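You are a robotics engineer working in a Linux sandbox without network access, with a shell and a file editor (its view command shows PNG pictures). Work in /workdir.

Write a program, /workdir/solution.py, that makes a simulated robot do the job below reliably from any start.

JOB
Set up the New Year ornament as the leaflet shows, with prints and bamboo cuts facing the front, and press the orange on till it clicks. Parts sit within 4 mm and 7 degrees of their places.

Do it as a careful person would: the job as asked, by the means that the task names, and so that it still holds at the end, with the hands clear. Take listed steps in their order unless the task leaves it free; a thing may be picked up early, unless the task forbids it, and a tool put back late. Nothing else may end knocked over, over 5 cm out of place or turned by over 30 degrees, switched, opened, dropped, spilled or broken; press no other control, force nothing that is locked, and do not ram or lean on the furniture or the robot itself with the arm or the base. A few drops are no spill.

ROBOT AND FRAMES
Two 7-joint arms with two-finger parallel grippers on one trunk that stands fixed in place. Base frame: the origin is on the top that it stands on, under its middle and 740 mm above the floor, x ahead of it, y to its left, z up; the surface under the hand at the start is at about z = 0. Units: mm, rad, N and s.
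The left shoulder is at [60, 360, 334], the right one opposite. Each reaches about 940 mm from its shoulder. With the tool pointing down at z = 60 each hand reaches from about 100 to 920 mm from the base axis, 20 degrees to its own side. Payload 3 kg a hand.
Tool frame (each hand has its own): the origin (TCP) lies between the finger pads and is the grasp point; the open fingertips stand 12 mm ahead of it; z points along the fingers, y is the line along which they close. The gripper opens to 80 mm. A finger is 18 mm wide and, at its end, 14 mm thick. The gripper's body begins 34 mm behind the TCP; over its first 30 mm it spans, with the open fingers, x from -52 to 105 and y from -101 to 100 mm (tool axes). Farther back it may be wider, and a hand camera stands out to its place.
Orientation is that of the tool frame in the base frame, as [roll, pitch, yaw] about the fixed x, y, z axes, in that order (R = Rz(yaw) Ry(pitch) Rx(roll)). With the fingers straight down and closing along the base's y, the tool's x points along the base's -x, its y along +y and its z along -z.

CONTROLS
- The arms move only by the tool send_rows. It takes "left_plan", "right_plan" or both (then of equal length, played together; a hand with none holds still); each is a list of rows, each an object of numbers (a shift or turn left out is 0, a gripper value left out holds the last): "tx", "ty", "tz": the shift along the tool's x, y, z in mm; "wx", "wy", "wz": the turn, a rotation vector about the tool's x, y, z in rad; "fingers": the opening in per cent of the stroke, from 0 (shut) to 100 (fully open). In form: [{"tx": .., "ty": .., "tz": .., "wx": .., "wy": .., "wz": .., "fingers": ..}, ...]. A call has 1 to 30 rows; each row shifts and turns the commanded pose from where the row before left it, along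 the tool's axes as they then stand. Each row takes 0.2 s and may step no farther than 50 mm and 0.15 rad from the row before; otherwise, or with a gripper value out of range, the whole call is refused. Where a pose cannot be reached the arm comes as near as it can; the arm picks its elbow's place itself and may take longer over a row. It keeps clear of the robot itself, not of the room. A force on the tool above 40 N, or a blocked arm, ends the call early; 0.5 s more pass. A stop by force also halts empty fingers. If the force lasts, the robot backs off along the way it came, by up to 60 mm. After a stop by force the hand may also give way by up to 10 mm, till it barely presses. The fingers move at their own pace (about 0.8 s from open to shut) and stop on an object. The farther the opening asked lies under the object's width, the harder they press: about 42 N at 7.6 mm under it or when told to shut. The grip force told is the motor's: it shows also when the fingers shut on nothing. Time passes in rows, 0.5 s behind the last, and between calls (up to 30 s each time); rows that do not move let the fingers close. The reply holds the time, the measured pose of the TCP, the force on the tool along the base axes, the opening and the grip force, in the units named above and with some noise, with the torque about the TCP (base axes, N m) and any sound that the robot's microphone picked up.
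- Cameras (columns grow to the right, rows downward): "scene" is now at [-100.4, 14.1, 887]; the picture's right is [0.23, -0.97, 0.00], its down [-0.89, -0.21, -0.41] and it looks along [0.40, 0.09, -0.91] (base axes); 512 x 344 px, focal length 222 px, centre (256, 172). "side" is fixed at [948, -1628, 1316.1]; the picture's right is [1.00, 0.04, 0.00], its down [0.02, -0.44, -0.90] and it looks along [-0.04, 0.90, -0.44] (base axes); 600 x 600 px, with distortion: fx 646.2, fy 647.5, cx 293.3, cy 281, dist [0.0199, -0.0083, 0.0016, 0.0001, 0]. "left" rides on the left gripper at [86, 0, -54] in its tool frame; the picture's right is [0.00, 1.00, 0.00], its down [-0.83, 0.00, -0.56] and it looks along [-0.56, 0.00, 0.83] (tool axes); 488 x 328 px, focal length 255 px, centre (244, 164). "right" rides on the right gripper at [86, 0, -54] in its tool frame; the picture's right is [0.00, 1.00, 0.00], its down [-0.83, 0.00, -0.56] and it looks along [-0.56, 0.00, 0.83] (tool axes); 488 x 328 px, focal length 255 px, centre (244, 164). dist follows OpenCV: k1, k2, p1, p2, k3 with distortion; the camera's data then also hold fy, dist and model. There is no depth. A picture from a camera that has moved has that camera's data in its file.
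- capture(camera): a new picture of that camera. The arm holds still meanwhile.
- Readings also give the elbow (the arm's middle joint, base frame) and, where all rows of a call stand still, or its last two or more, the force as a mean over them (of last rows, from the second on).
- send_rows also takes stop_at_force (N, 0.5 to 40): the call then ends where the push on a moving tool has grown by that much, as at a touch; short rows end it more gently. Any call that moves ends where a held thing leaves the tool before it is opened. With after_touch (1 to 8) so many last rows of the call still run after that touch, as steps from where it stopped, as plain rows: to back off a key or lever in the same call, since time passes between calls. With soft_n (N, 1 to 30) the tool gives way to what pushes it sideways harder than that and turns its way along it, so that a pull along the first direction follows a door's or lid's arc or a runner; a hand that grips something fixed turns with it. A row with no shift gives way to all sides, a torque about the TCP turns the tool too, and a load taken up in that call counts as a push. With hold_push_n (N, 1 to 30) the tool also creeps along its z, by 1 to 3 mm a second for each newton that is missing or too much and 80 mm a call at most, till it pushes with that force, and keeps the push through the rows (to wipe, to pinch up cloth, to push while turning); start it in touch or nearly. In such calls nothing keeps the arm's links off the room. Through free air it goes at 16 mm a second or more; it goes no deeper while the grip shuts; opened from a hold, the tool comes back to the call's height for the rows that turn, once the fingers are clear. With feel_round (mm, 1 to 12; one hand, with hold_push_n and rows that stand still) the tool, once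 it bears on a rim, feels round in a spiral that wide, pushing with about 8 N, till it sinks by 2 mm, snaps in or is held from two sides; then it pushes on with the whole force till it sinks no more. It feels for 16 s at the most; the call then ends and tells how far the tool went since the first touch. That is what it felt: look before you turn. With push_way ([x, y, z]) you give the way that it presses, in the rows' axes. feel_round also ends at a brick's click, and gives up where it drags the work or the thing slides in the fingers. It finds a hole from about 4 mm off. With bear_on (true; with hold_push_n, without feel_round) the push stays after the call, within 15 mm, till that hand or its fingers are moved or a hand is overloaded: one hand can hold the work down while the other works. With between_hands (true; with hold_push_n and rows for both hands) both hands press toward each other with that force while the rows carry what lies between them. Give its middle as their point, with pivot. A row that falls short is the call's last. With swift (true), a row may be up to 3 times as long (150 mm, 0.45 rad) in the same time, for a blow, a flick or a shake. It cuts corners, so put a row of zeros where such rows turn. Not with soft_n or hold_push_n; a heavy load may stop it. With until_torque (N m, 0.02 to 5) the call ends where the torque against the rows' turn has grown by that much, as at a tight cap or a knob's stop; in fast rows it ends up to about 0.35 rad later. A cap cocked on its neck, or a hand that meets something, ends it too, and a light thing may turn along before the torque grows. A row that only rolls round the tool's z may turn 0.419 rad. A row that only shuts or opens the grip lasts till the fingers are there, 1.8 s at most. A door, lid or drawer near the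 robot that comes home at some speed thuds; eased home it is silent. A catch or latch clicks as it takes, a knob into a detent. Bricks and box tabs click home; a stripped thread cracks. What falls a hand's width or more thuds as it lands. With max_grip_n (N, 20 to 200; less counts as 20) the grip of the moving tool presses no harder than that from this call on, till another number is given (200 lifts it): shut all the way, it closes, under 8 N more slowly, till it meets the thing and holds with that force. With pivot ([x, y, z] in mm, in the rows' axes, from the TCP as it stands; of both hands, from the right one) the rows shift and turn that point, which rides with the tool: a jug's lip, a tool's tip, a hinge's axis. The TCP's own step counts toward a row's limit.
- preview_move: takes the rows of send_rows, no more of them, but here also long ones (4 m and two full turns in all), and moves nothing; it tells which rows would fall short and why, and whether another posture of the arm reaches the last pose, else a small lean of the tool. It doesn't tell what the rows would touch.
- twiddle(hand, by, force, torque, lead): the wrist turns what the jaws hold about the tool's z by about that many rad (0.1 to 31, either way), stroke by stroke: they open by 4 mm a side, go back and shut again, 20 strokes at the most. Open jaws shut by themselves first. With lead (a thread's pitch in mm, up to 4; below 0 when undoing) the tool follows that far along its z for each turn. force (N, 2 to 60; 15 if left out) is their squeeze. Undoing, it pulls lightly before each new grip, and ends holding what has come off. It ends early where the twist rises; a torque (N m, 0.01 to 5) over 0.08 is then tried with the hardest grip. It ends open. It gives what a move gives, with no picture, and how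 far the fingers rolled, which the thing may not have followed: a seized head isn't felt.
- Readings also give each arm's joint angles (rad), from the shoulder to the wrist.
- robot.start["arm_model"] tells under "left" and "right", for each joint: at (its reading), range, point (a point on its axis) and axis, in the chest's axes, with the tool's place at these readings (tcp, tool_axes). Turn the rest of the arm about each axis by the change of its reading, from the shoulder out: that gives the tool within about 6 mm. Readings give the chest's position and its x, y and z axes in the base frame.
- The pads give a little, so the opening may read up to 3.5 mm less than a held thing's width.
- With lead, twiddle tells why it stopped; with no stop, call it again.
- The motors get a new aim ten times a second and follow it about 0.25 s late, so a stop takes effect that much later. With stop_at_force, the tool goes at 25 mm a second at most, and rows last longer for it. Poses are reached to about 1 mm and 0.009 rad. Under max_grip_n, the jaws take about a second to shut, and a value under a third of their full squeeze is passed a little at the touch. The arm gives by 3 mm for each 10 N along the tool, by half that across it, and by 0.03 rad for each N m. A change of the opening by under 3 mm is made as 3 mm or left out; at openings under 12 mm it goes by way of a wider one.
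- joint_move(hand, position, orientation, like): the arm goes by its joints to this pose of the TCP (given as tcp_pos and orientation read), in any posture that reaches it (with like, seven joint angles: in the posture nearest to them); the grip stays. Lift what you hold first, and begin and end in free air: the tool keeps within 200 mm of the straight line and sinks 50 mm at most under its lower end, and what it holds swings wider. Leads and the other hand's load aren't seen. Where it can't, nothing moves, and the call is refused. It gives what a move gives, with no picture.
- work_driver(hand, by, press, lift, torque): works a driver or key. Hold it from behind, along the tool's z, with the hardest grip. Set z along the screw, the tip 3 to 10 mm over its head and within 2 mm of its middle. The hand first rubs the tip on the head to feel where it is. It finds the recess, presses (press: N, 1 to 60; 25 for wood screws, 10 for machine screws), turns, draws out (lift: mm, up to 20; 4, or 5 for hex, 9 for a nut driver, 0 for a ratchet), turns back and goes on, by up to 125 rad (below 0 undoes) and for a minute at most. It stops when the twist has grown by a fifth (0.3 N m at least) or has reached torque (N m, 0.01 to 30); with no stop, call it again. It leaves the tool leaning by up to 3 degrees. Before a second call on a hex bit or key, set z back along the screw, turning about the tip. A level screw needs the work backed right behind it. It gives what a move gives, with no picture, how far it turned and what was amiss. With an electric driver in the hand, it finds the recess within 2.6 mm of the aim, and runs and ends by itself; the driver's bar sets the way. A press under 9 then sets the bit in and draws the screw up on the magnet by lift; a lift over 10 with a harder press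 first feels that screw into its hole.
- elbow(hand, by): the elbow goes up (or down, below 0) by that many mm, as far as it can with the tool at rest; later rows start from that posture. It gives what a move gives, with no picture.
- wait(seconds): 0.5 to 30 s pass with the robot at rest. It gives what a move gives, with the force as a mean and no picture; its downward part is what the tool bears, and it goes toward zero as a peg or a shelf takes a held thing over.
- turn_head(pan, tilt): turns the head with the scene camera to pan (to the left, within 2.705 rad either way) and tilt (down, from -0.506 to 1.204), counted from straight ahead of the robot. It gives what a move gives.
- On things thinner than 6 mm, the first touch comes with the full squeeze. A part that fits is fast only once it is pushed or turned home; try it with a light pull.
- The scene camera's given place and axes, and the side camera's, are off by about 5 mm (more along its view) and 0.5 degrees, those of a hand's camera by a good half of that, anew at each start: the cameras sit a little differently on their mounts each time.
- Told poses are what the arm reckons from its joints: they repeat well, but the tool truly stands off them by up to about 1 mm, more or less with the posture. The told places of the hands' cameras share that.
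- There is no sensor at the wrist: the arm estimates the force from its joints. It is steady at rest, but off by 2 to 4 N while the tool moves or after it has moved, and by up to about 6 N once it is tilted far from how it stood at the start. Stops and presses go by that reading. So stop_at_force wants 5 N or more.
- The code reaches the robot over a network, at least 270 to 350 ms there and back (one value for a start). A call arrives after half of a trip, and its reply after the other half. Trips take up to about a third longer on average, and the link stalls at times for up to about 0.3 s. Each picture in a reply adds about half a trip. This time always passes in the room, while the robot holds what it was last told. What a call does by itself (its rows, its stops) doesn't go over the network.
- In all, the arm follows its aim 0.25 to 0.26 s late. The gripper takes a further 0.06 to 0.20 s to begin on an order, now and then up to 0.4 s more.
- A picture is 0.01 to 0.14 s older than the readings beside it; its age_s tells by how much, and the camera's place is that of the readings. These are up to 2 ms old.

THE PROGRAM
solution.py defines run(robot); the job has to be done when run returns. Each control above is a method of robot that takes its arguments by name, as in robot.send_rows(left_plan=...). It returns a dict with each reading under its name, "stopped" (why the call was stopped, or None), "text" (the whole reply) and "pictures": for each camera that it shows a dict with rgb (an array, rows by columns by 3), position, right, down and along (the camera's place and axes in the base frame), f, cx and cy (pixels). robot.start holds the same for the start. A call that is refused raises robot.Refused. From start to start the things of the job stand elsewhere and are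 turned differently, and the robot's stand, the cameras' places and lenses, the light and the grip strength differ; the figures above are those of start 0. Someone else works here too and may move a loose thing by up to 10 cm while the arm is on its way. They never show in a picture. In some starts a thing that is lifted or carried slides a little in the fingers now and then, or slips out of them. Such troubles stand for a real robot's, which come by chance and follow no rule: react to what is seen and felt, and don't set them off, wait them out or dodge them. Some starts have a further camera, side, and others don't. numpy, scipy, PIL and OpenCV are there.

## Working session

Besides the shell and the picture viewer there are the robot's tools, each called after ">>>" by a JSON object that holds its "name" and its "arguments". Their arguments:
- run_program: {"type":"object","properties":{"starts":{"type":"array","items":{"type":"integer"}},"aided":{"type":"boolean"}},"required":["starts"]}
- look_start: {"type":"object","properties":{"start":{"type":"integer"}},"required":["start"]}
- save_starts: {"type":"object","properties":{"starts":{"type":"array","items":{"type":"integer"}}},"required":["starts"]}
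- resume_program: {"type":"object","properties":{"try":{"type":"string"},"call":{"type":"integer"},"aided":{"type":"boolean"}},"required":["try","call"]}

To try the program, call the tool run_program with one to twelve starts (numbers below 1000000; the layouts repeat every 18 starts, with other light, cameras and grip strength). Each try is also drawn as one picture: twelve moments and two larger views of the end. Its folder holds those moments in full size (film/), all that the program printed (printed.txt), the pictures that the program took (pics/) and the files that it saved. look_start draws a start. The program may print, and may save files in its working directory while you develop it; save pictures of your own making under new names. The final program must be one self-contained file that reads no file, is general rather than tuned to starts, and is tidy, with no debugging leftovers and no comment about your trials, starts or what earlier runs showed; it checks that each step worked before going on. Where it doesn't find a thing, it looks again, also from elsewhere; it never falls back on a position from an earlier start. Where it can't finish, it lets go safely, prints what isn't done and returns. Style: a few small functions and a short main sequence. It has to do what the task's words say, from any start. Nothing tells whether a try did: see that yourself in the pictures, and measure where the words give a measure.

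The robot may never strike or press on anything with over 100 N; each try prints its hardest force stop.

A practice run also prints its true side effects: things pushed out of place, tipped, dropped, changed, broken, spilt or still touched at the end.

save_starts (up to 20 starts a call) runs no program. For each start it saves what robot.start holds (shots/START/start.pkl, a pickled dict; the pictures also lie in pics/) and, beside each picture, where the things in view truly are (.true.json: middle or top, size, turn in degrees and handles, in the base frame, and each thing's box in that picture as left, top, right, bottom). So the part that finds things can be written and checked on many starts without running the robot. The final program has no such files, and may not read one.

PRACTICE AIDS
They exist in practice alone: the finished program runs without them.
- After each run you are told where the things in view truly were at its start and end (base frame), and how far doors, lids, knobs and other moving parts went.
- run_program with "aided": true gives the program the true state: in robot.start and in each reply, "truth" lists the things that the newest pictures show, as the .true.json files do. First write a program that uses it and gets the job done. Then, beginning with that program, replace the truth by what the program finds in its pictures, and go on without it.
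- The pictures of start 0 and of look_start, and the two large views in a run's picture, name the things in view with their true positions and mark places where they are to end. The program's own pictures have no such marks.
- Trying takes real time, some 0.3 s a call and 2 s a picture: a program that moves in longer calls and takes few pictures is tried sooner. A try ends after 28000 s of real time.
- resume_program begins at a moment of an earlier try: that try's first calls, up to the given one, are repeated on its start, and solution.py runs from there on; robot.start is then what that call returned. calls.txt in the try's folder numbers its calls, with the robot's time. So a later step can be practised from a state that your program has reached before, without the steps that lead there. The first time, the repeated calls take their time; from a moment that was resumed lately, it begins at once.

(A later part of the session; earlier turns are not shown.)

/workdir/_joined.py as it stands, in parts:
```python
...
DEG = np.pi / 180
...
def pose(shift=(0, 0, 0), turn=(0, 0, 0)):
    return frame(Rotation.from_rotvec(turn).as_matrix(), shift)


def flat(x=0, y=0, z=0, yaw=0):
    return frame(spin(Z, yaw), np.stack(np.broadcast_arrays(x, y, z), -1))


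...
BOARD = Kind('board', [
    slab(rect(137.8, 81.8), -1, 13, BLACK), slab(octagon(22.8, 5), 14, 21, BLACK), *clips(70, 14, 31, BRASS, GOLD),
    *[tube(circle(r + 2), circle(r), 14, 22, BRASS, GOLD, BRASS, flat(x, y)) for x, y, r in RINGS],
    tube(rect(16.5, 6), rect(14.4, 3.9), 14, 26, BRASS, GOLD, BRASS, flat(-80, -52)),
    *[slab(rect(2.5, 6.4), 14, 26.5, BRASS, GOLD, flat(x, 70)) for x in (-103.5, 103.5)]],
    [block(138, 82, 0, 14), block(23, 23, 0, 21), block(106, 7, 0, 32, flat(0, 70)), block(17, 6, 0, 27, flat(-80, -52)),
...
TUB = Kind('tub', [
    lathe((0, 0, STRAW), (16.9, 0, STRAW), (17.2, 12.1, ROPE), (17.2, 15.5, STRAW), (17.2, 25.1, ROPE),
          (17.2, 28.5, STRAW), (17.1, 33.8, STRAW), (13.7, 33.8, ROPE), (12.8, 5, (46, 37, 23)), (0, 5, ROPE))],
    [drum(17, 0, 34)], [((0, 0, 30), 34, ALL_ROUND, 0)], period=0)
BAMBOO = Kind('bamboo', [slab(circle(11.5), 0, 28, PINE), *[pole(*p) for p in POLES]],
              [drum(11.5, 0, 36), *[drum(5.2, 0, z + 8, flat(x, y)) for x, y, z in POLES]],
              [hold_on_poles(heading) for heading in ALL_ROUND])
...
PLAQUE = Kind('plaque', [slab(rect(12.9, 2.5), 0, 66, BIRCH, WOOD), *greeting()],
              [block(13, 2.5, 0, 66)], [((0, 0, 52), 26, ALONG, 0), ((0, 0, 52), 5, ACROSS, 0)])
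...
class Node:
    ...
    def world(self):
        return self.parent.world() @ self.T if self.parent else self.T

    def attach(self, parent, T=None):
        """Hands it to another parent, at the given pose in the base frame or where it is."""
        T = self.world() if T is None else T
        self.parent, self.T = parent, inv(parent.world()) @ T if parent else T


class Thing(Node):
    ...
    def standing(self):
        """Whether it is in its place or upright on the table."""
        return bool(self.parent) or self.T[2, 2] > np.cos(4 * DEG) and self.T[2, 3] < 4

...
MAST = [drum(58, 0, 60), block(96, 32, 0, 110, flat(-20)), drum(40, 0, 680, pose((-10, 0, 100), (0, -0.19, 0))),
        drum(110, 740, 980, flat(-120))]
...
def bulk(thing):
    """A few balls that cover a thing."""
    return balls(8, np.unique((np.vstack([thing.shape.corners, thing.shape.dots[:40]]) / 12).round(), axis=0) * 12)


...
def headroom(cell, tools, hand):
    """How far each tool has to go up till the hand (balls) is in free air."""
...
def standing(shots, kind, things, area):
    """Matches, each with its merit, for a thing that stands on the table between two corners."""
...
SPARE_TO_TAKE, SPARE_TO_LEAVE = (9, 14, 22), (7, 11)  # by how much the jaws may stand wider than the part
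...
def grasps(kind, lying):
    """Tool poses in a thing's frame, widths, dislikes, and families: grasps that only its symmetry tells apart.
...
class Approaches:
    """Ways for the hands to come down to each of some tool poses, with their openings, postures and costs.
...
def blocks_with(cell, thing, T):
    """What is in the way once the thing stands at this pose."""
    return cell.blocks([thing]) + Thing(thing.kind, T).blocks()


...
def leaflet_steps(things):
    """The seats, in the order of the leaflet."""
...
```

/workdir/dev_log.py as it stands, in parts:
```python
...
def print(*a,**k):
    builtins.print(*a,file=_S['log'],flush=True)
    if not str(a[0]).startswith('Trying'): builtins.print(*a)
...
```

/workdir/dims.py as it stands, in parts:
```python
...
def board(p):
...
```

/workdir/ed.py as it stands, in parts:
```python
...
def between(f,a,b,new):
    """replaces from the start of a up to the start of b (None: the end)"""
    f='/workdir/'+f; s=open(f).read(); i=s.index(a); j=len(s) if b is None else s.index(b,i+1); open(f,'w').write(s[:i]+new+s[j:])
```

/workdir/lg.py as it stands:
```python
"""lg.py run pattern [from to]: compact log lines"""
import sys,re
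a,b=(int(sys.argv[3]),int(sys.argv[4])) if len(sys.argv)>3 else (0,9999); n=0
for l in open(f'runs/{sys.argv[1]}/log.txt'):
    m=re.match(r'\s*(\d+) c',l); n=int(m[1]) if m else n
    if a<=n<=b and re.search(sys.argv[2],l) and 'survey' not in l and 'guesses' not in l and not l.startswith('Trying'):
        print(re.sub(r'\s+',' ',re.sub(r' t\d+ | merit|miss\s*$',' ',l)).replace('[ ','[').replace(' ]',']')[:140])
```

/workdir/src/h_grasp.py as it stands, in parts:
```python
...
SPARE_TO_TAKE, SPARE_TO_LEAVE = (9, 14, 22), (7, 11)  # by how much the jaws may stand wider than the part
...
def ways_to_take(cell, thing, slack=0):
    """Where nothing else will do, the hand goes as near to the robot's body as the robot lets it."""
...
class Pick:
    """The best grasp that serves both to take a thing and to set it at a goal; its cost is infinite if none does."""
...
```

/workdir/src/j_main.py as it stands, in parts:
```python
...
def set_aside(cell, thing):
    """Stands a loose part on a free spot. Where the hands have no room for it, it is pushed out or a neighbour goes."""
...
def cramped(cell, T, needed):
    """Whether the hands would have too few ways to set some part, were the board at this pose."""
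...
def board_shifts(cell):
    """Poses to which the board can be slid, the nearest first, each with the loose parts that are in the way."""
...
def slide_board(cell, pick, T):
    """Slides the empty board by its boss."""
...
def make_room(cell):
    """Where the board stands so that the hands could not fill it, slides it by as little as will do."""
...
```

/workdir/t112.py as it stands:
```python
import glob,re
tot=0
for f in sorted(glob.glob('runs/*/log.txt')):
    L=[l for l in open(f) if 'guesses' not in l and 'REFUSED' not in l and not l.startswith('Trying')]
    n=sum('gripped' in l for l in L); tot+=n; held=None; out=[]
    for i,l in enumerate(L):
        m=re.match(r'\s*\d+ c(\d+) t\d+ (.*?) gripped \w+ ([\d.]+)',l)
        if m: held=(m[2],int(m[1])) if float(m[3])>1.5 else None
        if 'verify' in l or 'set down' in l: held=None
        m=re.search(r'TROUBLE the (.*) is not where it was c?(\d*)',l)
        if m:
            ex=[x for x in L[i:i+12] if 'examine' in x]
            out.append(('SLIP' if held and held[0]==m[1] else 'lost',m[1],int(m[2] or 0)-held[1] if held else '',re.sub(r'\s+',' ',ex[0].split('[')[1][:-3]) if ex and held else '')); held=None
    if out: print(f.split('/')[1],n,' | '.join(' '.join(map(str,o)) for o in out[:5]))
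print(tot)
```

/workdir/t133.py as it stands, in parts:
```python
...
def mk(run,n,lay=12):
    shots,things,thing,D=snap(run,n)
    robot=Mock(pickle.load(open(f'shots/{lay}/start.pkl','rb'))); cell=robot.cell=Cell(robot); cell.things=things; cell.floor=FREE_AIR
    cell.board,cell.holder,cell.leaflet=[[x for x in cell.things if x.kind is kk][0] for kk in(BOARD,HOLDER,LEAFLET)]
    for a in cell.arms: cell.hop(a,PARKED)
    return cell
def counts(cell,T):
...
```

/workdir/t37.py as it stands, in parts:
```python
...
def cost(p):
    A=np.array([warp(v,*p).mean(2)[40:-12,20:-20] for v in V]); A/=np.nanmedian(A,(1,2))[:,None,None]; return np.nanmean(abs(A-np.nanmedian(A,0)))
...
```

```bash
cd /workdir && export OMP_NUM_THREADS=1 OPENBLAS_NUM_THREADS=1 && cat ed.py | head -20; cat > t135.py <<'E'
from t133 import *
cell=mk('035_start138',2)
def counts2(cell,T,slack):
    trial = copy.copy(cell)
    trial.things = [Thing(thing.kind, T if thing is cell.board else thing.world()) for thing in cell.things]
    seats = leaflet_steps(trial.things); out=[]
    for seat in seats: seat.thing.attach(seat.base, seat.goal())
    for seat in reversed(seats):
        trial.things.remove(seat.thing)
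        if seat.thing.kind not in (TUB,BAMBOO,PLAQUE): continue
        thing,goal=seat.thing,seat.goal()
        holds, widths, *_ = grasps(thing.kind, False)
        lift = headroom(trial, goal[None], bulk(thing))
        c=Approaches(trial, trial.arms, goal @ holds, widths, SPARE_TO_LEAVE, blocks_with(trial, thing, goal), lift,slack).cost
        out.append('%s %d/%.0f'%(seat.thing.name[:4],np.isfinite(c).sum(),c.min()))
    return ' '.join(out[::-1])
for T in (cell.board.T,flat(292,-48,0,-18*DEG),flat(276,-108,0,-18*DEG),flat(279,-70,0,-18*DEG),flat(276,-58,0,-6*DEG)):
    for slack in (0,4,8,12): print(T[:2,3],slack,counts2(cell,T,slack))
E
python t135.py; python t112.py 2>&1 | tail -30
```

```text
def sub(f,a,b):
    f='/workdir/'+f; s=open(f).read(); assert a in s,(f,a); open(f,'w').write(s.replace(a,b,1))
def between(f,a,b,new):
    """replaces from the start of a up to the start of b (None: the end)"""
    f='/workdir/'+f; s=open(f).read(); i=s.index(a); j=len(s) if b is None else s.index(b,i+1); open(f,'w').write(s[:i]+new+s[j:])
[254.3  -70.36] 0 tub 0/inf tub 18/3 bamb 0/inf bamb 46/3 plaq 6/3
[254.3  -70.36] 4 tub 3/8 tub 18/3 bamb 0/inf bamb 46/3 plaq 8/3
[254.3  -70.36] 8 tub 3/8 tub 20/3 bamb 0/inf bamb 48/3 plaq 8/3
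[254.3  -70.36] 12 tub 3/8 tub 24/3 bamb 0/inf bamb 48/3 plaq 10/3
[292. -48.] 0 tub 7/7 tub 4/4 bamb 20/6 bamb 4/5 plaq 10/4
[292. -48.] 4 tub 15/6 tub 4/4 bamb 35/5 bamb 4/5 plaq 14/4
[292. -48.] 8 tub 18/6 tub 4/4 bamb 43/5 bamb 6/5 plaq 16/4
[292. -48.] 12 tub 35/6 tub 4/4 bamb 54/5 bamb 6/5 plaq 16/4
[ 276. -108.] 0 tub 9/6 tub 16/2 bamb 6/8 bamb 32/3 plaq 4/4
[ 276. -108.] 4 tub 15/6 tub 16/2 bamb 14/7 bamb 32/3 plaq 8/4
[ 276. -108.] 8 tub 18/6 tub 16/2 bamb 17/7 bamb 32/3 plaq 8/4
[ 276. -108.] 12 tub 22/6 tub 16/2 bamb 26/7 bamb 36/3 plaq 8/4
[279. -70.] 0 tub 4/6 tub 12/2 bamb 4/7 bamb 20/3 plaq 8/3
[279. -70.] 4 tub 7/6 tub 12/2 bamb 12/7 bamb 20/3 plaq 10/3
[279. -70.] 8 tub 8/6 tub 12/2 bamb 21/7 bamb 22/3 plaq 10/3
[279. -70.] 12 tub 13/6 tub 12/2 bamb 28/7 bamb 24/3 plaq 10/3
[276. -58.] 0 tub 3/7 tub 2/5 bamb 2/9 bamb 22/3 plaq 10/3
[276. -58.] 4 tub 9/6 tub 2/5 bamb 3/8 bamb 26/3 plaq 12/3
[276. -58.] 8 tub 13/6 tub 2/5 bamb 7/8 bamb 26/3 plaq 12/3
[276. -58.] 12 tub 17/6 tub 2/5 bamb 9/8 bamb 28/3 plaq 12/3
026_start84 16 lost tub  
026_start85 15 SLIP foot 2  0. -0. 1. 481.1 341.2 0.  | lost tray   | SLIP tub 2  -0. 0. 1. 186.6 175.5 0.4
027_start101 16 SLIP small mochi 2  0. -0. 1. 440.2 202.4 -0.  | lost barrel  
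027_start102 16 SLIP small mochi 2  -0. -0. 1. 228.4 146.1 0. 
027_start104 7 lost small mochi   | lost small mochi   | lost small mochi   | lost small mochi  
027_start105 16 lost large mochi   | SLIP small mochi 3  -0. -0. 1. 532.7 596.6 0.  | SLIP small mochi 2  0. 0. 1. 524.1 593.4 -0.  | lost small mochi  
027_start107 15 lost orange  
027_start93 18 SLIP tub 4  -1. -0. 0. 563.7 -65.7 17.1 | SLIP tub 7  -0. -0. -1. 297.5 474.8 34. 
027_start94 16 SLIP large mochi 3  -0. 0. -1. 370.5 402. 33.1
027_start96 19 lost small mochi   | SLIP bamboo 3  -0.4 -0.9 -0.1 301.4 -43.2 12.4 | SLIP bamboo 1  -0.4 -0.9 -0. 302. -42.1 12.7 | SLIP bamboo 1  -0.4 -0.9 -0. 297.9 -37.6 11.2 | SLIP bamboo 1  -0.5 -0.8 -0. 301.5 -36.6 10.8
028_start114 12 lost plaque  
028_start115 15 SLIP large mochi 3  0.1 -0.5 -0.9 328.5 287.4 31.8 | lost small mochi   | SLIP tub 2  0. 0. -1. 157.9 -290.9 34.8
028_start116 15 SLIP tub 2  0.6 0.8 -0. 302. 471.5 18.8
028_start117 13 lost plaque  
032_start115 6 lost tub  
033_start123 13 lost foot  
033_start124 15 SLIP foot 3  0. 0.2 1. 457.8 226.1 8.8 | lost foot  
033_start126 15 lost small mochi  
033_start127 15 SLIP tray 2  -0. 0. 1. 230.3 417.7 -0.  | SLIP small mochi 3  0.7 0.2 0.7 708.2 203.8 39.9
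033_start128 12 SLIP small mochi 2  -0. 0. 1. 395.8 385.7 0.  | SLIP bamboo 3  -0.2 1. -0. 212.7 -345.7 11.4
033_start130 15 lost small mochi   | SLIP tub 2  -0.4 0.9 0. 212.5 -102.2 16.8
033_start133 18 lost small mochi  
035_start135 13 lost large mochi  
035_start138 9 SLIP tray 2  -0. 0. 1. 452.9 346.6 0.5 | lost small mochi  
035_start139 16 SLIP barrel 3  -0. -1. 0. 581.9 177.9 14.6
035_start140 17 lost tub   | SLIP plaque 4  0.9 -0.3 -0.2 476.5 -358.9 17.8
035_start143 14 lost bamboo  
035_start144 15 lost small mochi  
035_start146 13 lost tray  
1469
```

```bash
cd /workdir && export OMP_NUM_THREADS=1 OPENBLAS_NUM_THREADS=1 && cat > e6.py <<'E'
from ed import *
between('src/j_main.py','def cramped(','def board_shifts','''def fewest_ways(cell, T):
    """How many ways the hands would have to set the most awkward part, were the board at this pose."""
    trial, fewest = copy.copy(cell), np.inf
    trial.things = [Thing(thing.kind, T if thing is cell.board else thing.world()) for thing in cell.things]
    seats = leaflet_steps(trial.things)
    for seat in seats:
        seat.thing.attach(seat.base, seat.goal())
    while seats and fewest:
        seat = seats.pop()
        trial.things.remove(seat.thing)
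        fewest = min(fewest, np.isfinite(ways_to_leave(trial, seat.thing, seat.goal(), [0]).cost).sum())
    return fewest


''')
between('src/j_main.py','def make_room(','def withdraw','''def make_room(cell):
    """Where the board stands so that the hands could hardly fill it, slides it by as little as will do."""
    most, shift = fewest_ways(cell, cell.board.T), None
    for T, met in board_shifts(cell) if most < 3 else ():
        if most < 4 and (ways := fewest_ways(cell, T)) > most and (pick := Pick(cell, cell.board, T)).cost < np.inf:
            most, shift, in_way = ways, (pick, T), met
    if shift and in_way:
        set_aside(cell, in_way[0])
        make_room(cell)
    elif shift:
        slide_board(cell, *shift)


''')
between('src/h_grasp.py','def ways_to_take(','class Pick','''def ways_to_take(cell, thing):
    """Where nothing else will do, the hand goes as near to the robot's body as the robot lets it."""
    holds, widths, *_ = grasps(thing.kind, not thing.standing())
    for slack in (0, 4, 8, 12):
        ways = Approaches(cell, cell.arms, thing.world() @ holds, widths, SPARE_TO_TAKE, cell.blocks() + MAST, 0, slack)
        if ways.cost.min() < np.inf or any(arm.balked for arm in cell.arms):
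            break
    return ways


def ways_to_leave(cell, thing, goal, slacks=(0, 4)):
    holds, widths, *_ = grasps(thing.kind, not thing.standing())
    blocks, lift = blocks_with(cell, thing, goal), headroom(cell, goal[None], bulk(thing)) * (thing.kind is not BOARD)
    for slack in slacks:
        ways = Approaches(cell, cell.arms, goal @ holds, widths, SPARE_TO_LEAVE, blocks, lift, slack)
        if ways.cost.min() < np.inf:
            break
    return ways


''')
E
python e6.py; cat build.py; head -20 lib.py; python build.py dev_log.py; (python t34.py 12 0 3 -v > o1.txt 2>&1 &) ; python t34.py 7 11 -v > o2.txt 2>&1; cat o1.txt o2.txt
```

```text
"""python build.py [dev.py ...]: joins src/*.py (and any dev files) into solution.py"""
import glob,sys
parts=[open(f).read().strip('\n') for f in sorted(glob.glob('/workdir/src/*.py'))+sys.argv[1:]]
text='\n\n\n'.join(parts)+'\n'
if len(sys.argv)==1: text=''.join(l for l in text.splitlines(True) if not l.lstrip().startswith('LOG('))
open('/workdir/solution.py','w').write(text)
"""offline helpers: rebuilds a Cell and Shots from a survey.pkl"""
import pickle,glob,time,sys,numpy as np,cv2
src=''.join(open(f).read()+'\n' for f in sorted(glob.glob('/workdir/src/*.py')))
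import os
open('/workdir/_joined%d.tmp'%os.getpid(),'w').write(src); os.replace('/workdir/_joined%d.tmp'%os.getpid(),'/workdir/_joined.py')
from _joined import *
import _joined as S
S.LOG=lambda *a:None
from mont import mont
np.set_printoptions(precision=2,suppress=True,linewidth=170)
KINDS={'lacquer board':BOARD,'offering stand foot':FOOT,'offering tray':TRAY,'large mochi':LARGE,'small mochi':SMALL,'straw tub':TUB,'bamboo bundle':BAMBOO,'sake barrel':BARREL,'gold screen':SCREEN,'red fan':FAN,'greeting plaque':PLAQUE,'toy orange':FRUIT,'leaflet':LEAFLET,'ornament holder':HOLDER}
class Fake:
    def __init__(s,start): s.start=start
def true_things(truth):
    return [Thing(KINDS[t['name']],flat(*t['centre'][:2],t['foot_top_z'][0],t['yaw']*DEG)) for t in truth if t['name'] in KINDS]
def load(path):
    D=pickle.load(open(path,'rb')); cell=Cell(Fake(D['start'])); shots=[]
    for r in D['raw']:
        arm=cell.arms[r['side']=='right']; arm.stance=Node(r['tool']); s=Shot(arm,r['pic'],r['balls'],cell.table); s.raw=r['pic']['rgb']; shots.append(s)
    learn_table(cell,shots[:8])
layout 12
   board gripped left 45.6 of 45.6 pitch 0 cost 15
   None shift from [254. -71.] -6 to [279. -71.] -18 force [0. 0. 0.]
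   foot gripped left 54.0 of 54.0 pitch -10 cost 6
   screen gripped right 4.0 of 4.0 pitch 10 cost 6
   tray gripped left 12.0 of 12.0 pitch 0 cost 14
   large mochi gripped right 58.0 of 58.0 pitch -10 cost 10
   fan gripped left 3.0 of 3.0 pitch 10 cost 5
   small mochi gripped left 46.0 of 46.0 pitch -20 cost 12
   orange gripped left 30.0 of 30.0 pitch -10 cost 10
   tub gripped right 34.0 of 34.0 pitch -30 cost 10
   tub gripped left 34.0 of 34.0 pitch -20 cost 5
   bamboo aside to [360. 160.]
   bamboo gripped left 20.8 of 20.8 pitch 50 cost 9
   bamboo gripped left 20.8 of 20.8 pitch 40 cost 13
   bamboo aside to [360. 160.]
   bamboo gripped left 20.4 of 20.4 pitch 40 cost 10
   bamboo gripped left 19.6 of 19.6 pitch 40 cost 8
   barrel gripped right 32.0 of 32.0 pitch -10 cost 7
   plaque gripped left 26.0 of 26.0 pitch 20 cost 8
   416 moves, 102 s
layout 0
   board gripped right 45.6 of 45.6 pitch 0 cost 15
   None shift from [237. 103.] 134 to [258.65 115.5 ] 159 force [0. 0. 0.]
   foot gripped left 54.0 of 54.0 pitch -20 cost 7
   screen gripped left 4.0 of 4.0 pitch 10 cost 5
   tray gripped right 3.0 of 3.0 pitch -20 cost 15
Trying another view, as no clear way.
   large mochi gripped right 58.0 of 58.0 pitch -10 cost 8
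   fan gripped right 3.0 of 3.0 pitch 10 cost 5
layout 7
   bamboo gripped left 20.9 of 20.9 pitch 50 cost 3
   board gripped right 45.6 of 45.6 pitch 0 cost 15
   None shift from [166. 121.] -84 to [235.28  81.  ] -109 force [0. 0. 0.]
   foot gripped right 54.0 of 54.0 pitch 10 cost 5
   screen gripped right 4.0 of 4.0 pitch 10 cost 5
   tray gripped left 3.0 of 3.0 pitch 50 cost 21
   large mochi gripped right 58.0 of 58.0 pitch 0 cost 8
   fan gripped left 3.0 of 3.0 pitch 10 cost 4
   small mochi gripped right 46.0 of 46.0 pitch 30 cost 9
   orange gripped right 30.0 of 30.0 pitch 20 cost 11
   tub gripped right 34.0 of 34.0 pitch 40 cost 11
   tub gripped left 34.0 of 34.0 pitch -30 cost 7
   bamboo gripped right 19.5 of 19.5 pitch 50 cost 8
   bamboo aside to [ 600. -160.]
   bamboo gripped left 19.5 of 19.5 pitch 50 cost 8
   bamboo gripped right 20.8 of 20.8 pitch 40 cost 11
   barrel aside to [ 600. -160.]
   barrel gripped left 32.0 of 32.0 pitch -20 cost 4
   barrel gripped right 32.0 of 32.0 pitch 20 cost 10
   plaque gripped right 26.0 of 26.0 pitch 20 cost 12
Trying another view, as no clear way.
   462 moves, 122 s
layout 11
   board gripped right 45.6 of 45.6 pitch 0 cost 15
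   None shift from [240. 138.] -171 to [261.65 150.5 ] -159 force [0. 0. 0.]
   foot gripped right 54.0 of 54.0 pitch -10 cost 5
   screen gripped left 4.0 of 4.0 pitch 10 cost 5
   tray gripped left 3.0 of 3.0 pitch -30 cost 25
   large mochi gripped right 58.0 of 58.0 pitch 30 cost 9
   fan gripped right 3.0 of 3.0 pitch 10 cost 5
   small mochi gripped right 46.0 of 46.0 pitch -20 cost 8
   orange gripped right 30.0 of 30.0 pitch 30 cost 12
   tub gripped right 34.0 of 34.0 pitch -20 cost 5
   tub gripped left 34.0 of 34.0 pitch -30 cost 13
   bamboo gripped right 20.9 of 20.9 pitch 40 cost 15
   bamboo gripped right 19.6 of 19.6 pitch 40 cost 13
Trying another view, as no clear way.
   barrel aside to [600. -80.]
   barrel gripped left 32.0 of 32.0 pitch 0 cost 4
   barrel gripped right 32.0 of 32.0 pitch 0 cost 6
   plaque gripped right 26.0 of 26.0 pitch 20 cost 10
   399 moves, 86 s
```

```bash
cd /workdir && export OMP_NUM_THREADS=1 OPENBLAS_NUM_THREADS=1 && sed -i 's/if most < 4 and (ways/if most < 5 and (ways/' src/j_main.py && python build.py dev_log.py; cat > t136.py <<'E'
from t133 import *
cell=mk('035_start138',2)
t0=time.time()
S.make_room(cell); print(cell.board.T[:3,3],time.time()-t0); print(counts(cell,cell.board.T))
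E
sleep 100; cat o1.txt | tail -32; python t136.py; python lg.py 035_start140 "TROUBLE|aside|shove|set down|SLIP|gripped" | cut -c1-150;  python lg.py 035_start143 "TROUBLE|aside|shove|set down|SLIP|gripped" | cut -c1-150
```

```text
   tray gripped right 3.0 of 3.0 pitch -20 cost 15
Trying another view, as no clear way.
   large mochi gripped right 58.0 of 58.0 pitch -10 cost 8
   fan gripped right 3.0 of 3.0 pitch 10 cost 5
   small mochi gripped left 46.0 of 46.0 pitch 50 cost 12
   orange gripped right 30.0 of 30.0 pitch -10 cost 10
   tub gripped right 34.0 of 34.0 pitch -20 cost 5
   tub gripped left 34.0 of 34.0 pitch -20 cost 13
   bamboo gripped right 20.3 of 20.3 pitch 50 cost 10
   bamboo aside to [440. 280.]
   bamboo gripped left 20.8 of 20.8 pitch 50 cost 8
   bamboo gripped right 19.5 of 19.5 pitch 50 cost 13
   barrel gripped right 32.0 of 32.0 pitch 0 cost 8
   plaque gripped right 26.0 of 26.0 pitch 20 cost 9
   397 moves, 142 s
layout 3
   board gripped right 45.6 of 45.6 pitch 0 cost 15
   None shift from [419.  36.] 2 to [397.35  48.5 ] 2 force [0. 0. 0.]
   foot gripped right 54.0 of 54.0 pitch 0 cost 5
   screen gripped right 4.0 of 4.0 pitch 10 cost 3
   tray gripped left 3.0 of 3.0 pitch -10 cost 17
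   large mochi gripped right 58.0 of 58.0 pitch 0 cost 7
   fan gripped left 3.0 of 3.0 pitch 10 cost 5
   small mochi gripped right 46.0 of 46.0 pitch -20 cost 8
   orange gripped left 30.0 of 30.0 pitch -10 cost 10
   tub gripped right 34.0 of 34.0 pitch -20 cost 7
   tub gripped left 34.0 of 34.0 pitch -10 cost 7
   bamboo gripped left 20.3 of 20.3 pitch 50 cost 10
   bamboo gripped left 20.4 of 20.4 pitch 50 cost 19
   barrel gripped left 32.0 of 32.0 pitch -10 cost 5
   plaque gripped left 26.0 of 26.0 pitch 20 cost 7
   347 moves, 47 s
   None shift from [254.3  -70.36] -6 to [292.41 -48.36] -18 force [0. 0. 0.]
[292.41 -48.36   0.01] 195.61581182479858
foot 78/2 scre 36/2 tray 244/4 larg 99/4 fan 20/2 smal 178/3 oran 215/4 tub 7/7 tub 4/4 bamb 21/6 bamb 4/6 barr 90/2 plaq 10/4
 5 c93 foot gripped right 54.0 of 54.0 pitch -10 cost 6 
 15 c139 screen gripped right 3.9 of 4.0 pitch 10 cost 8 
 25 c189 tray gripped left 2.2 of 3.0 pitch 0 cost 13 
 35 c234 large mochi gripped left 56.6 of 58.0 pitch -10 cost 7 
 45 c280 fan gripped right 3.1 of 3.0 pitch 10 cost 5 
 55 c323 small mochi gripped right 44.8 of 46.0 pitch -20 cost 10 
 65 c370 orange gripped right 29.1 of 30.0 pitch -10 cost 8 
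 75 c415 tub gripped right 33.3 of 34.0 pitch -30 cost 12 
 85 c473 bamboo gripped right 19.0 of 19.6 pitch 60 cost 6 
 86 c478 bamboo set down at [359.9 120. 0.] tilt 0 
 TROUBLE the tub is not where it was c515 
 94 c560 tub gripped right 33.3 of 34.0 pitch 60 cost 17 
106 c620 bamboo gripped left 19.3 of 20.3 pitch 50 cost 12 
117 c679 bamboo gripped right 18.5 of 19.5 pitch 50 cost 9 
128 c728 barrel gripped right 30.5 of 32.0 pitch -10 cost 20 
138 c778 plaque gripped right 26.0 of 26.0 pitch 40 cost 15 
 TROUBLE the plaque is not where it was c782 
143 c809 plaque gripped right 24.9 of 26.0 pitch 80 cost 31 
144 c816 plaque set down at [411.4 120. 0.9] tilt 20 
149 c853 plaque gripped right 24.9 of 26.0 pitch 60 cost 30 
150 c860 plaque set down at [400.6 119.7 0.1] tilt 1 
156 c957 plaque gripped left 26.0 of 26.0 pitch -20 cost 6 
 5 c95 foot gripped right 54.1 of 54.0 pitch 10 cost 5 
 15 c136 screen gripped right 3.9 of 4.0 pitch 10 cost 5 
 25 c188 tray gripped right 2.3 of 3.0 pitch 0 cost 11 
 35 c229 large mochi gripped right 56.8 of 58.0 pitch 0 cost 8 
 45 c274 fan gripped left 3.0 of 3.0 pitch 10 cost 4 
 55 c323 small mochi gripped right 43.9 of 46.0 pitch 30 cost 10 
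 65 c369 orange gripped right 29.2 of 30.0 pitch -10 cost 11 
 75 c418 tub gripped right 32.9 of 34.0 pitch 50 cost 10 
 85 c470 tub gripped left 33.4 of 34.0 pitch 40 cost 7 
 TROUBLE the tub does not go into its place c564 
 TROUBLE the tub does not go into its place c658 
 TROUBLE the tub does not go into its place c751 
164 c760 tub set down at [400. 280.4 0.4] tilt 1 
169 c798 tub gripped right 33.4 of 34.0 pitch -30 cost 6 
184 c873 bamboo gripped left 19.1 of 19.6 pitch 40 cost 13 
198 c936 bamboo gripped left 19.3 of 20.3 pitch 50 cost 10 
 TROUBLE the bamboo is not where it was c963 
209 c993 barrel gripped right 30.8 of 32.0 pitch -10 cost 8 
219 c1043 plaque gripped right 26.0 of 26.0 pitch -10 cost 8 
```

```bash
cd /workdir && python lg.py 035_start143 "." 82 112 | cut -c1-150; python lg.py 035_start143 "." 165 206 | cut -c1-150
```

```text
 82 c463 tub take 1.07 l0.64/252 
 83 c466 tub take 1.00 l0.73/343 
 84 c469 tub take 0.85 l0.57/469 
 85 c470 tub gripped left 33.4 of 34.0 pitch 40 cost 7 
 86 c476 tub watch 1.11 l0.80/406 miss [0.4 146.4 0.1 0.] slip [-0. -0. 0. 0. 0. 0.] 
 87 c483 tub watch 0.99 l0.84/340 r0.25/8 miss [3.3 27.3 5.5 0.] slip [-1.1 -0. 0.6 -0. -5.6 0.] 
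 88 c487 tub watch 0.99 l0.88/329 r0.25/4 miss [0.4 12.2 0.3 0.] slip [-1.2 -0. 0.6 -0. -5.6 0.] 
 89 c489 tub inserted False [-0.9 -1.2 8.4] 
 90 c492 tub watch 0.95 l0.83/339 r0.00/0 miss [1.9 3. 0.4 0.] slip [-1.2 -0. 0.5 -0. -5.7 0.] 
 91 c498 tub watch 1.00 l0.88/332 r0.50/4 miss [0.8 12. 0.4 0.] slip [-1.2 -0. 0.5 -0. -5.7 0.] 
 stopped: send_rows stopped in row 8 (le d): the n the tool changed by as much as was asked; the c 
 92 c500 tub inserted True [-0.1 1.4 3.9] 
 93 c503 tub watch 0.88 l0.74/336 r0.00/0 miss [0.8 5.4 0.4 0.] slip [-1.3 -0. 0.4 -0. -5.7 0.] 
 94 c508 tub watch 0.83 l0.69/333 r0.50/4 miss [0.7 12. 0.5 0.] slip [-1.3 -0. 0.4 -0. -5.7 0.] 
 stopped: send_rows stopped in row 9 (le d): the n the tool changed by as much as was asked; the c 
 95 c510 tub inserted True [-1.1 -1.2 3.] 
 96 c513 tub watch 0.81 l0.72/341 r0.00/0 miss [2.8 2.7 0.5 0.] slip [-1.3 -0. 0.4 -0. -5.7 0.] 
 97 c518 tub watch 0.89 l0.72/327 r0.25/4 miss [0.7 12.6 0.5 0.] slip [-1.3 -0. 0.4 -0. -5.8 0.] 
 stopped: send_rows stopped in row 8 (le d): the n the tool changed by as much as was asked; the c 
 98 c520 tub inserted True [1.8 -0.5 2.8] 
 99 c523 tub watch 0.88 l0.78/329 r0.00/0 miss [0.8 5.7 0.5 0.] slip [-1.3 -0. 0.4 -0. -5.8 0.] 
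100 c528 tub watch 0.90 l0.77/332 r0.25/4 miss [0.2 11.7 0.5 0.] slip [-1.3 -0. 0.4 -0. -5.8 0.] 
 stopped: send_rows stopped in row 8 (le d): the n the tool changed by as much as was asked; the c 
101 c530 tub inserted True [0.6 -0.7 3.3] 
102 c533 tub watch 0.91 l0.77/326 r0.00/0 miss [1.3 6.2 0.6 0.] slip [-1.3 -0. 0.4 -0. -5.8 0.] 
103 c538 tub watch 0.88 l0.77/329 r0.25/4 miss [0.4 12. 0.6 0.] slip [-1.3 -0. 0.4 -0. -5.9 0.] 
 stopped: send_rows stopped in row 8 (le d): the n the tool changed by as much as was asked; the c 
104 c540 tub inserted True [1.3 -0.3 3.5] 
105 c543 tub watch 0.89 l0.78/340 r0.00/0 miss [1.5 4.6 0.6 0.] slip [-1.3 -0. 0.4 -0. -5.9 0.] 
106 c548 tub watch 0.88 l0.76/325 r0.25/4 miss [0.5 12.6 0.7 0.] slip [-1.3 -0. 0.4 -0. -5.9 0.] 
107 c550 tub inserted False [0.9 -1.5 5.2] 
108 c553 tub watch 0.86 l0.76/343 r0.00/0 miss [3.7 1.8 0.7 0.] slip [-1.3 -0. 0.3 -0. -6. 0.] 
109 c558 tub watch 0.90 l0.75/331 r0.33/3 miss [0.4 12.1 0.8 0.] slip [-1.3 -0. 0.3 -0. -6.1 0.] 
 stopped: send_rows stopped in row 8 (le d): the n the tool changed by as much as was asked; the c 
110 c560 tub inserted True [0.2 -0.1 3.1] 
111 c563 tub watch 0.63 l0.53/200 r0.00/0 miss [2.4 6.2 0.8 0.] slip [-1.3 -0. 0.3 -0. -6.1 0.] 
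 TROUBLE the tub does not go into its place c564 
112 c571 tub watch 0.98 l0.64/308 miss [0.6 146.3 0.2 0.] slip [-1.4 -0. 0.4 -0. -6.1 0.] 
165 c786 tub found again 
166 c791 tub take 1.40 r0.93/482 
167 c794 tub take 1.40 r0.92/629 
168 c797 tub take 1.35 r0.92/459 
169 c798 tub gripped right 33.4 of 34.0 pitch -30 cost 6 
170 c806 tub watch 1.04 r0.93/341 miss [0.8 126.1 0.3 0.] slip [0. 0. -0. 0. 0. 0.] 
171 c814 tub watch 1.26 r0.96/342 l0.90/147 miss [0.6 27.8 0.4 0.] slip [-0. 0. -0. 0. -0.1 -0.] 
172 c818 tub watch 1.22 r0.95/354 l0.77/136 miss [0.3 12.1 0.5 0.] slip [-0.1 0. -0. 0. -0.2 -0.] 
173 c820 tub inserted False [1. 2.3 -2.8] 
174 c823 tub watch 1.16 r0.96/287 l0.83/103 miss [0.4 1. 0.5 0.] slip [-0.1 0. -0. -0. -0.2 -0.] 
175 c829 tub verify 1.38 r0.97/345 l0.75/138 miss [0.7 0.4 0.2 0.] 
176 c841 bamboo study 1.29 l0.86/231 
177 c843 bamboo study 1.36 l0.88/229 l0.89/228 
178 c845 bamboo study 1.37 l0.89/228 l0.89/228 l0.89/228 
179 c847 bamboo study 1.36 l0.87/232 l0.87/231 l0.87/231 l0.88/232 
 REFUSED left from [0.83, 0.94, 0.57, 1.16, -0.32, 1.39, -2.49] to [0.95, 0.81, 0.38, 1.36, -0.39, 1.08, -0.67] other [-1.49, -0.4, -0.0, 1.
 REFUSED left from [0.83, 0.94, 0.57, 1.16, -0.32, 1.39, -2.49] to [0.89, 0.87, 0.48, 1.26, -0.35, 1.23, -1.58] other [-1.49, -0.4, -0.0, 1.
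 REFUSED left from [0.83, 0.94, 0.57, 1.16, -0.32, 1.39, -2.49] to [0.86, 0.91, 0.52, 1.21, -0.34, 1.31, -2.03] other [-1.49, -0.4, -0.0, 1.
 REFUSED left from [0.85, 0.91, 0.55, 1.22, -0.35, 1.31, -2.02] to [0.89, 0.87, 0.48, 1.26, -0.35, 1.23, -1.58] other [-1.49, -0.4, -0.0, 1.
 REFUSED left from [0.8, 0.92, 0.62, 1.26, -0.48, 1.26, -1.52] to [0.95, 0.81, 0.38, 1.36, -0.39, 1.08, -0.67] other [-1.49, -0.4, -0.0, 1.9
 REFUSED left from [0.8, 0.92, 0.62, 1.26, -0.48, 1.26, -1.52] to [0.87, 0.87, 0.5, 1.31, -0.44, 1.17, -1.09] other [-1.49, -0.4, -0.0, 1.9,
 REFUSED left from [0.76, 0.93, 0.69, 1.3, -0.6, 1.22, -1.02] to [0.95, 0.81, 0.38, 1.36, -0.39, 1.08, -0.67] other [-1.49, -0.4, -0.0, 1.9,
180 c861 bamboo study 1.29 l0.87/232 
181 c866 bamboo take 1.12 l0.74/198 
182 c869 bamboo take 1.07 l0.72/230 
183 c872 bamboo take 0.68 l0.61/406 
184 c873 bamboo gripped left 19.1 of 19.6 pitch 40 cost 13 
185 c881 bamboo watch 0.99 l0.85/264 miss [0.7 100.9 0.8 0.] slip [0. 0. -0. 0. 0. 0.] 
186 c889 bamboo watch 0.98 l0.85/270 r0.80/20 miss [0.5 49. 0.1 0.1] slip [0. 0. 0. 0. 0. 0.] 
187 c893 bamboo watch 0.98 l0.85/265 r0.70/23 miss [0.4 33. 0.2 0.1] slip [0. 0. 0. 0. -0. -0.] 
188 c895 bamboo inserted False [-2.1 1.1 2.] 
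189 c898 bamboo watch 0.98 l0.89/292 r0.74/23 miss [0.1 0.7 0.2 0.3] slip [0. 0. 0. -0. -0. -0.] 
190 c904 bamboo verify 1.33 l0.94/210 r0.62/29 miss [0.4 0.3 0.2 0.5] 
191 c912 bamboo study 1.29 l0.86/230 
192 c914 bamboo study 1.09 l0.74/239 l0.73/238 
193 c919 bamboo study 1.34 l0.91/230 l0.91/229 l0.75/206 
194 c924 bamboo study 1.35 l0.90/231 l0.90/230 l0.79/205 l0.84/205 
195 c929 bamboo take 1.40 l0.96/196 
196 c932 bamboo take 1.35 l0.91/225 
197 c935 bamboo take 1.29 l0.82/392 
198 c936 bamboo gripped left 19.3 of 20.3 pitch 50 cost 10 
199 c942 bamboo watch 1.38 l0.93/306 miss [0.4 121.2 0.7 0.8] slip [0. 0. 0. 0. 0. 0.] 
200 c948 bamboo watch 1.23 l0.94/332 r1.00/22 miss [0.3 48.9 0.7 0.4] slip [0. 0. 0. 0. -0. -0.] 
201 c952 bamboo watch 1.22 l0.94/339 r1.00/14 miss [0.4 33.2 0.2 0.2] slip [0.1 0. 0. -0. 0. -0.] 
202 c954 bamboo inserted False [1.5 1.4 4.7] 
203 c957 bamboo watch 1.30 l0.94/343 r0.00/0 miss [0.3 1.3 0.3 0.1] slip [0. 0. -0. -0. -0.1 -0.] 
204 c963 bamboo verify 1.43 l0.99/264 r0.83/18 miss [0.4 2.7 0.5 0.1] 
 TROUBLE the bamboo is not where it was c963 
205 c981 barrel study 1.36 r0.95/211 
206 c986 barrel take 1.25 r0.78/326 
```

```bash
cd /workdir && cat t90.py; export OMP_NUM_THREADS=1 OPENBLAS_NUM_THREADS=1; python t90.py 035_start143:86,86p,87,87p,90,90p
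```

```text
from lib import *
ims=[]
for arg in sys.argv[1:]:
  run,ns=arg.split(':')
  for n in ns.split(','):
    shots,things,thing,D=snap(run,int(n.rstrip('pa')))
    for s in shots[:1 if 'a' in n else 2]:
        print(n,s.arm.side,s.arm.gain,s.rec['width'])
        ims+= [zoom(s,thing,things,size=360,pad=1.8 if thing.shape.radius<40 else 1.2,plain=p) for p in ((True,False) if 'p' in n else (False,))]
sheet(ims,'a.png',4)
86 left [1.   1.01 1.02] 33.4
86p left [1.   1.01 1.02] 33.4
87 left [1.   1.01 1.02] 33.4
87 right [0.86 0.87 0.87] 44.9
87p left [1.   1.01 1.02] 33.4
87p right [0.86 0.87 0.87] 44.9
90 left [1.   1.01 1.02] 33.4
90 right [0.86 0.87 0.87] 44.9
90p left [1.   1.01 1.02] 33.4
90p right [0.86 0.87 0.87] 44.9
```

View /workdir/pics/a.png

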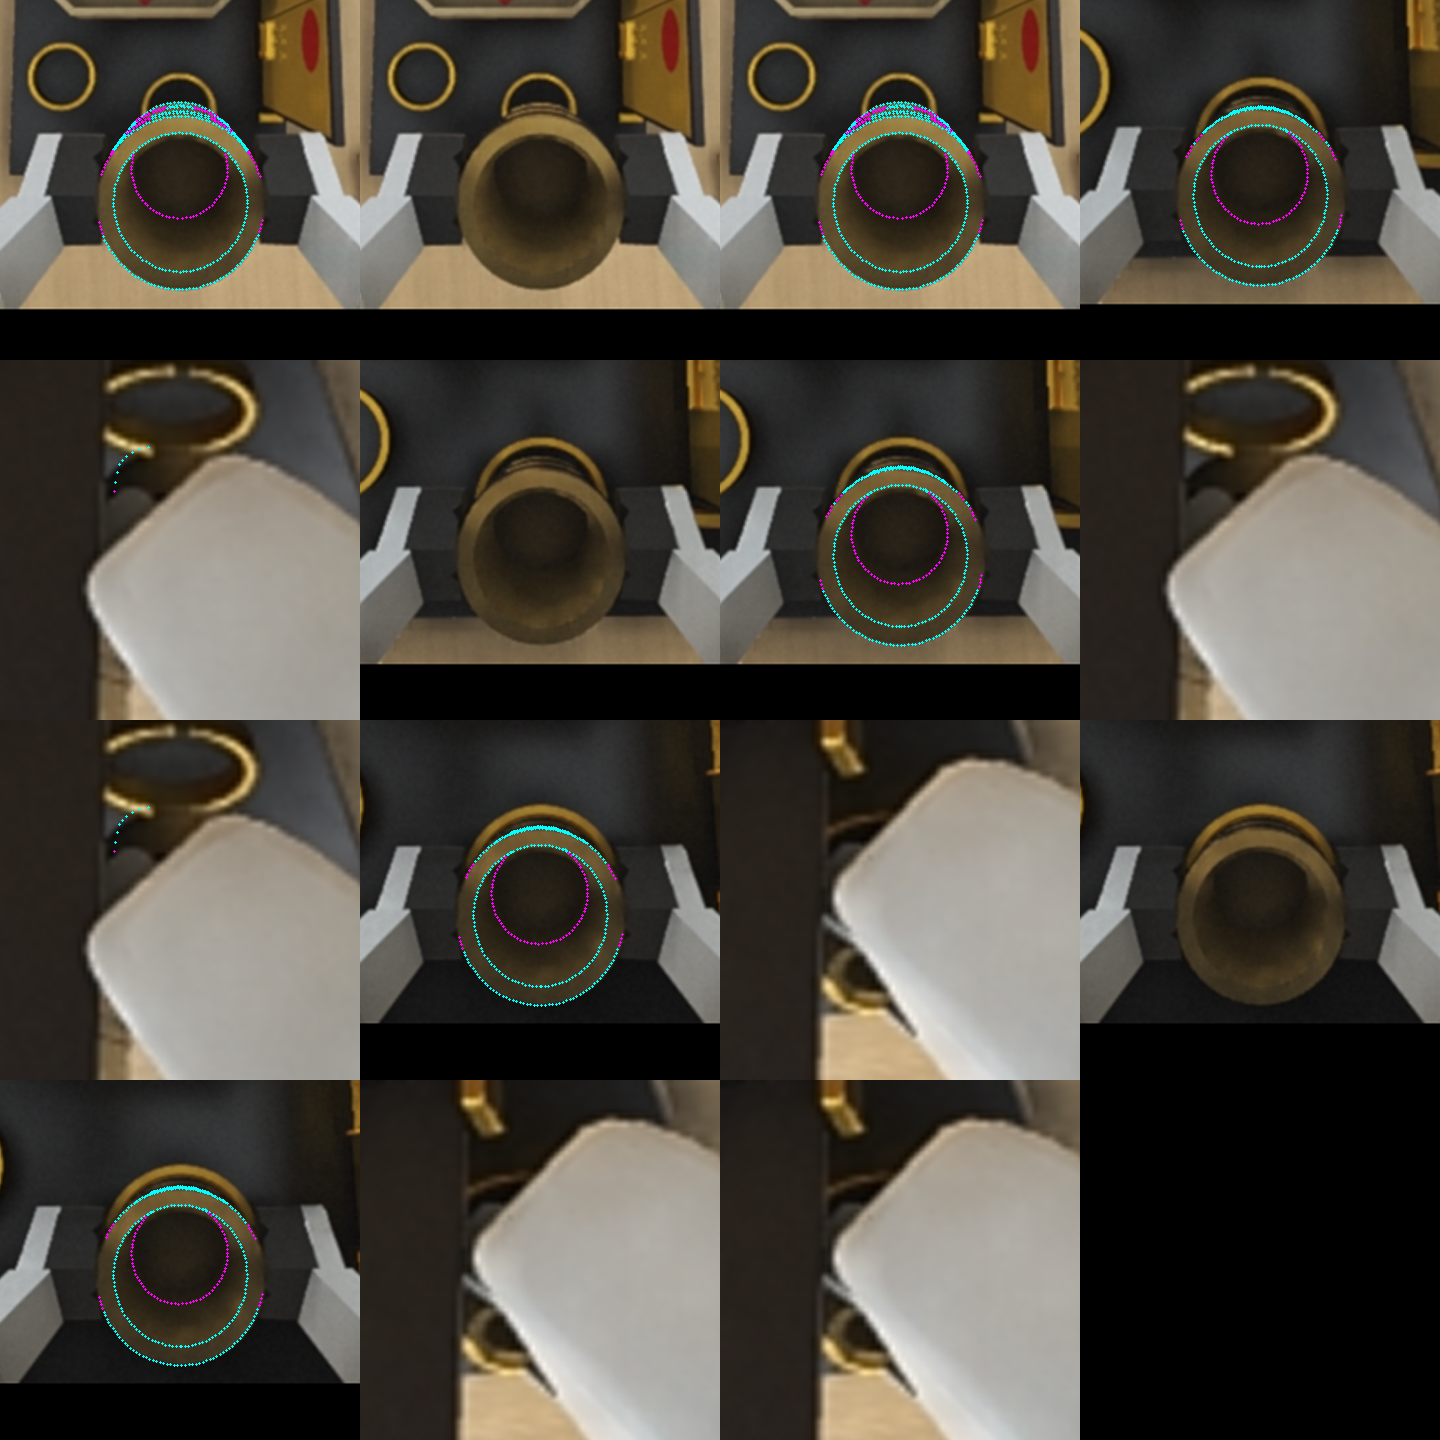

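```bash
cd /workdir && python build.py dev_log.py && rm -rf old/src_036 && cp -r src old/src_036 && python -c "import solution"; df -h /workdir | tail -1
```

```text
/dev/vda        252G   10G   72G  13% /
```

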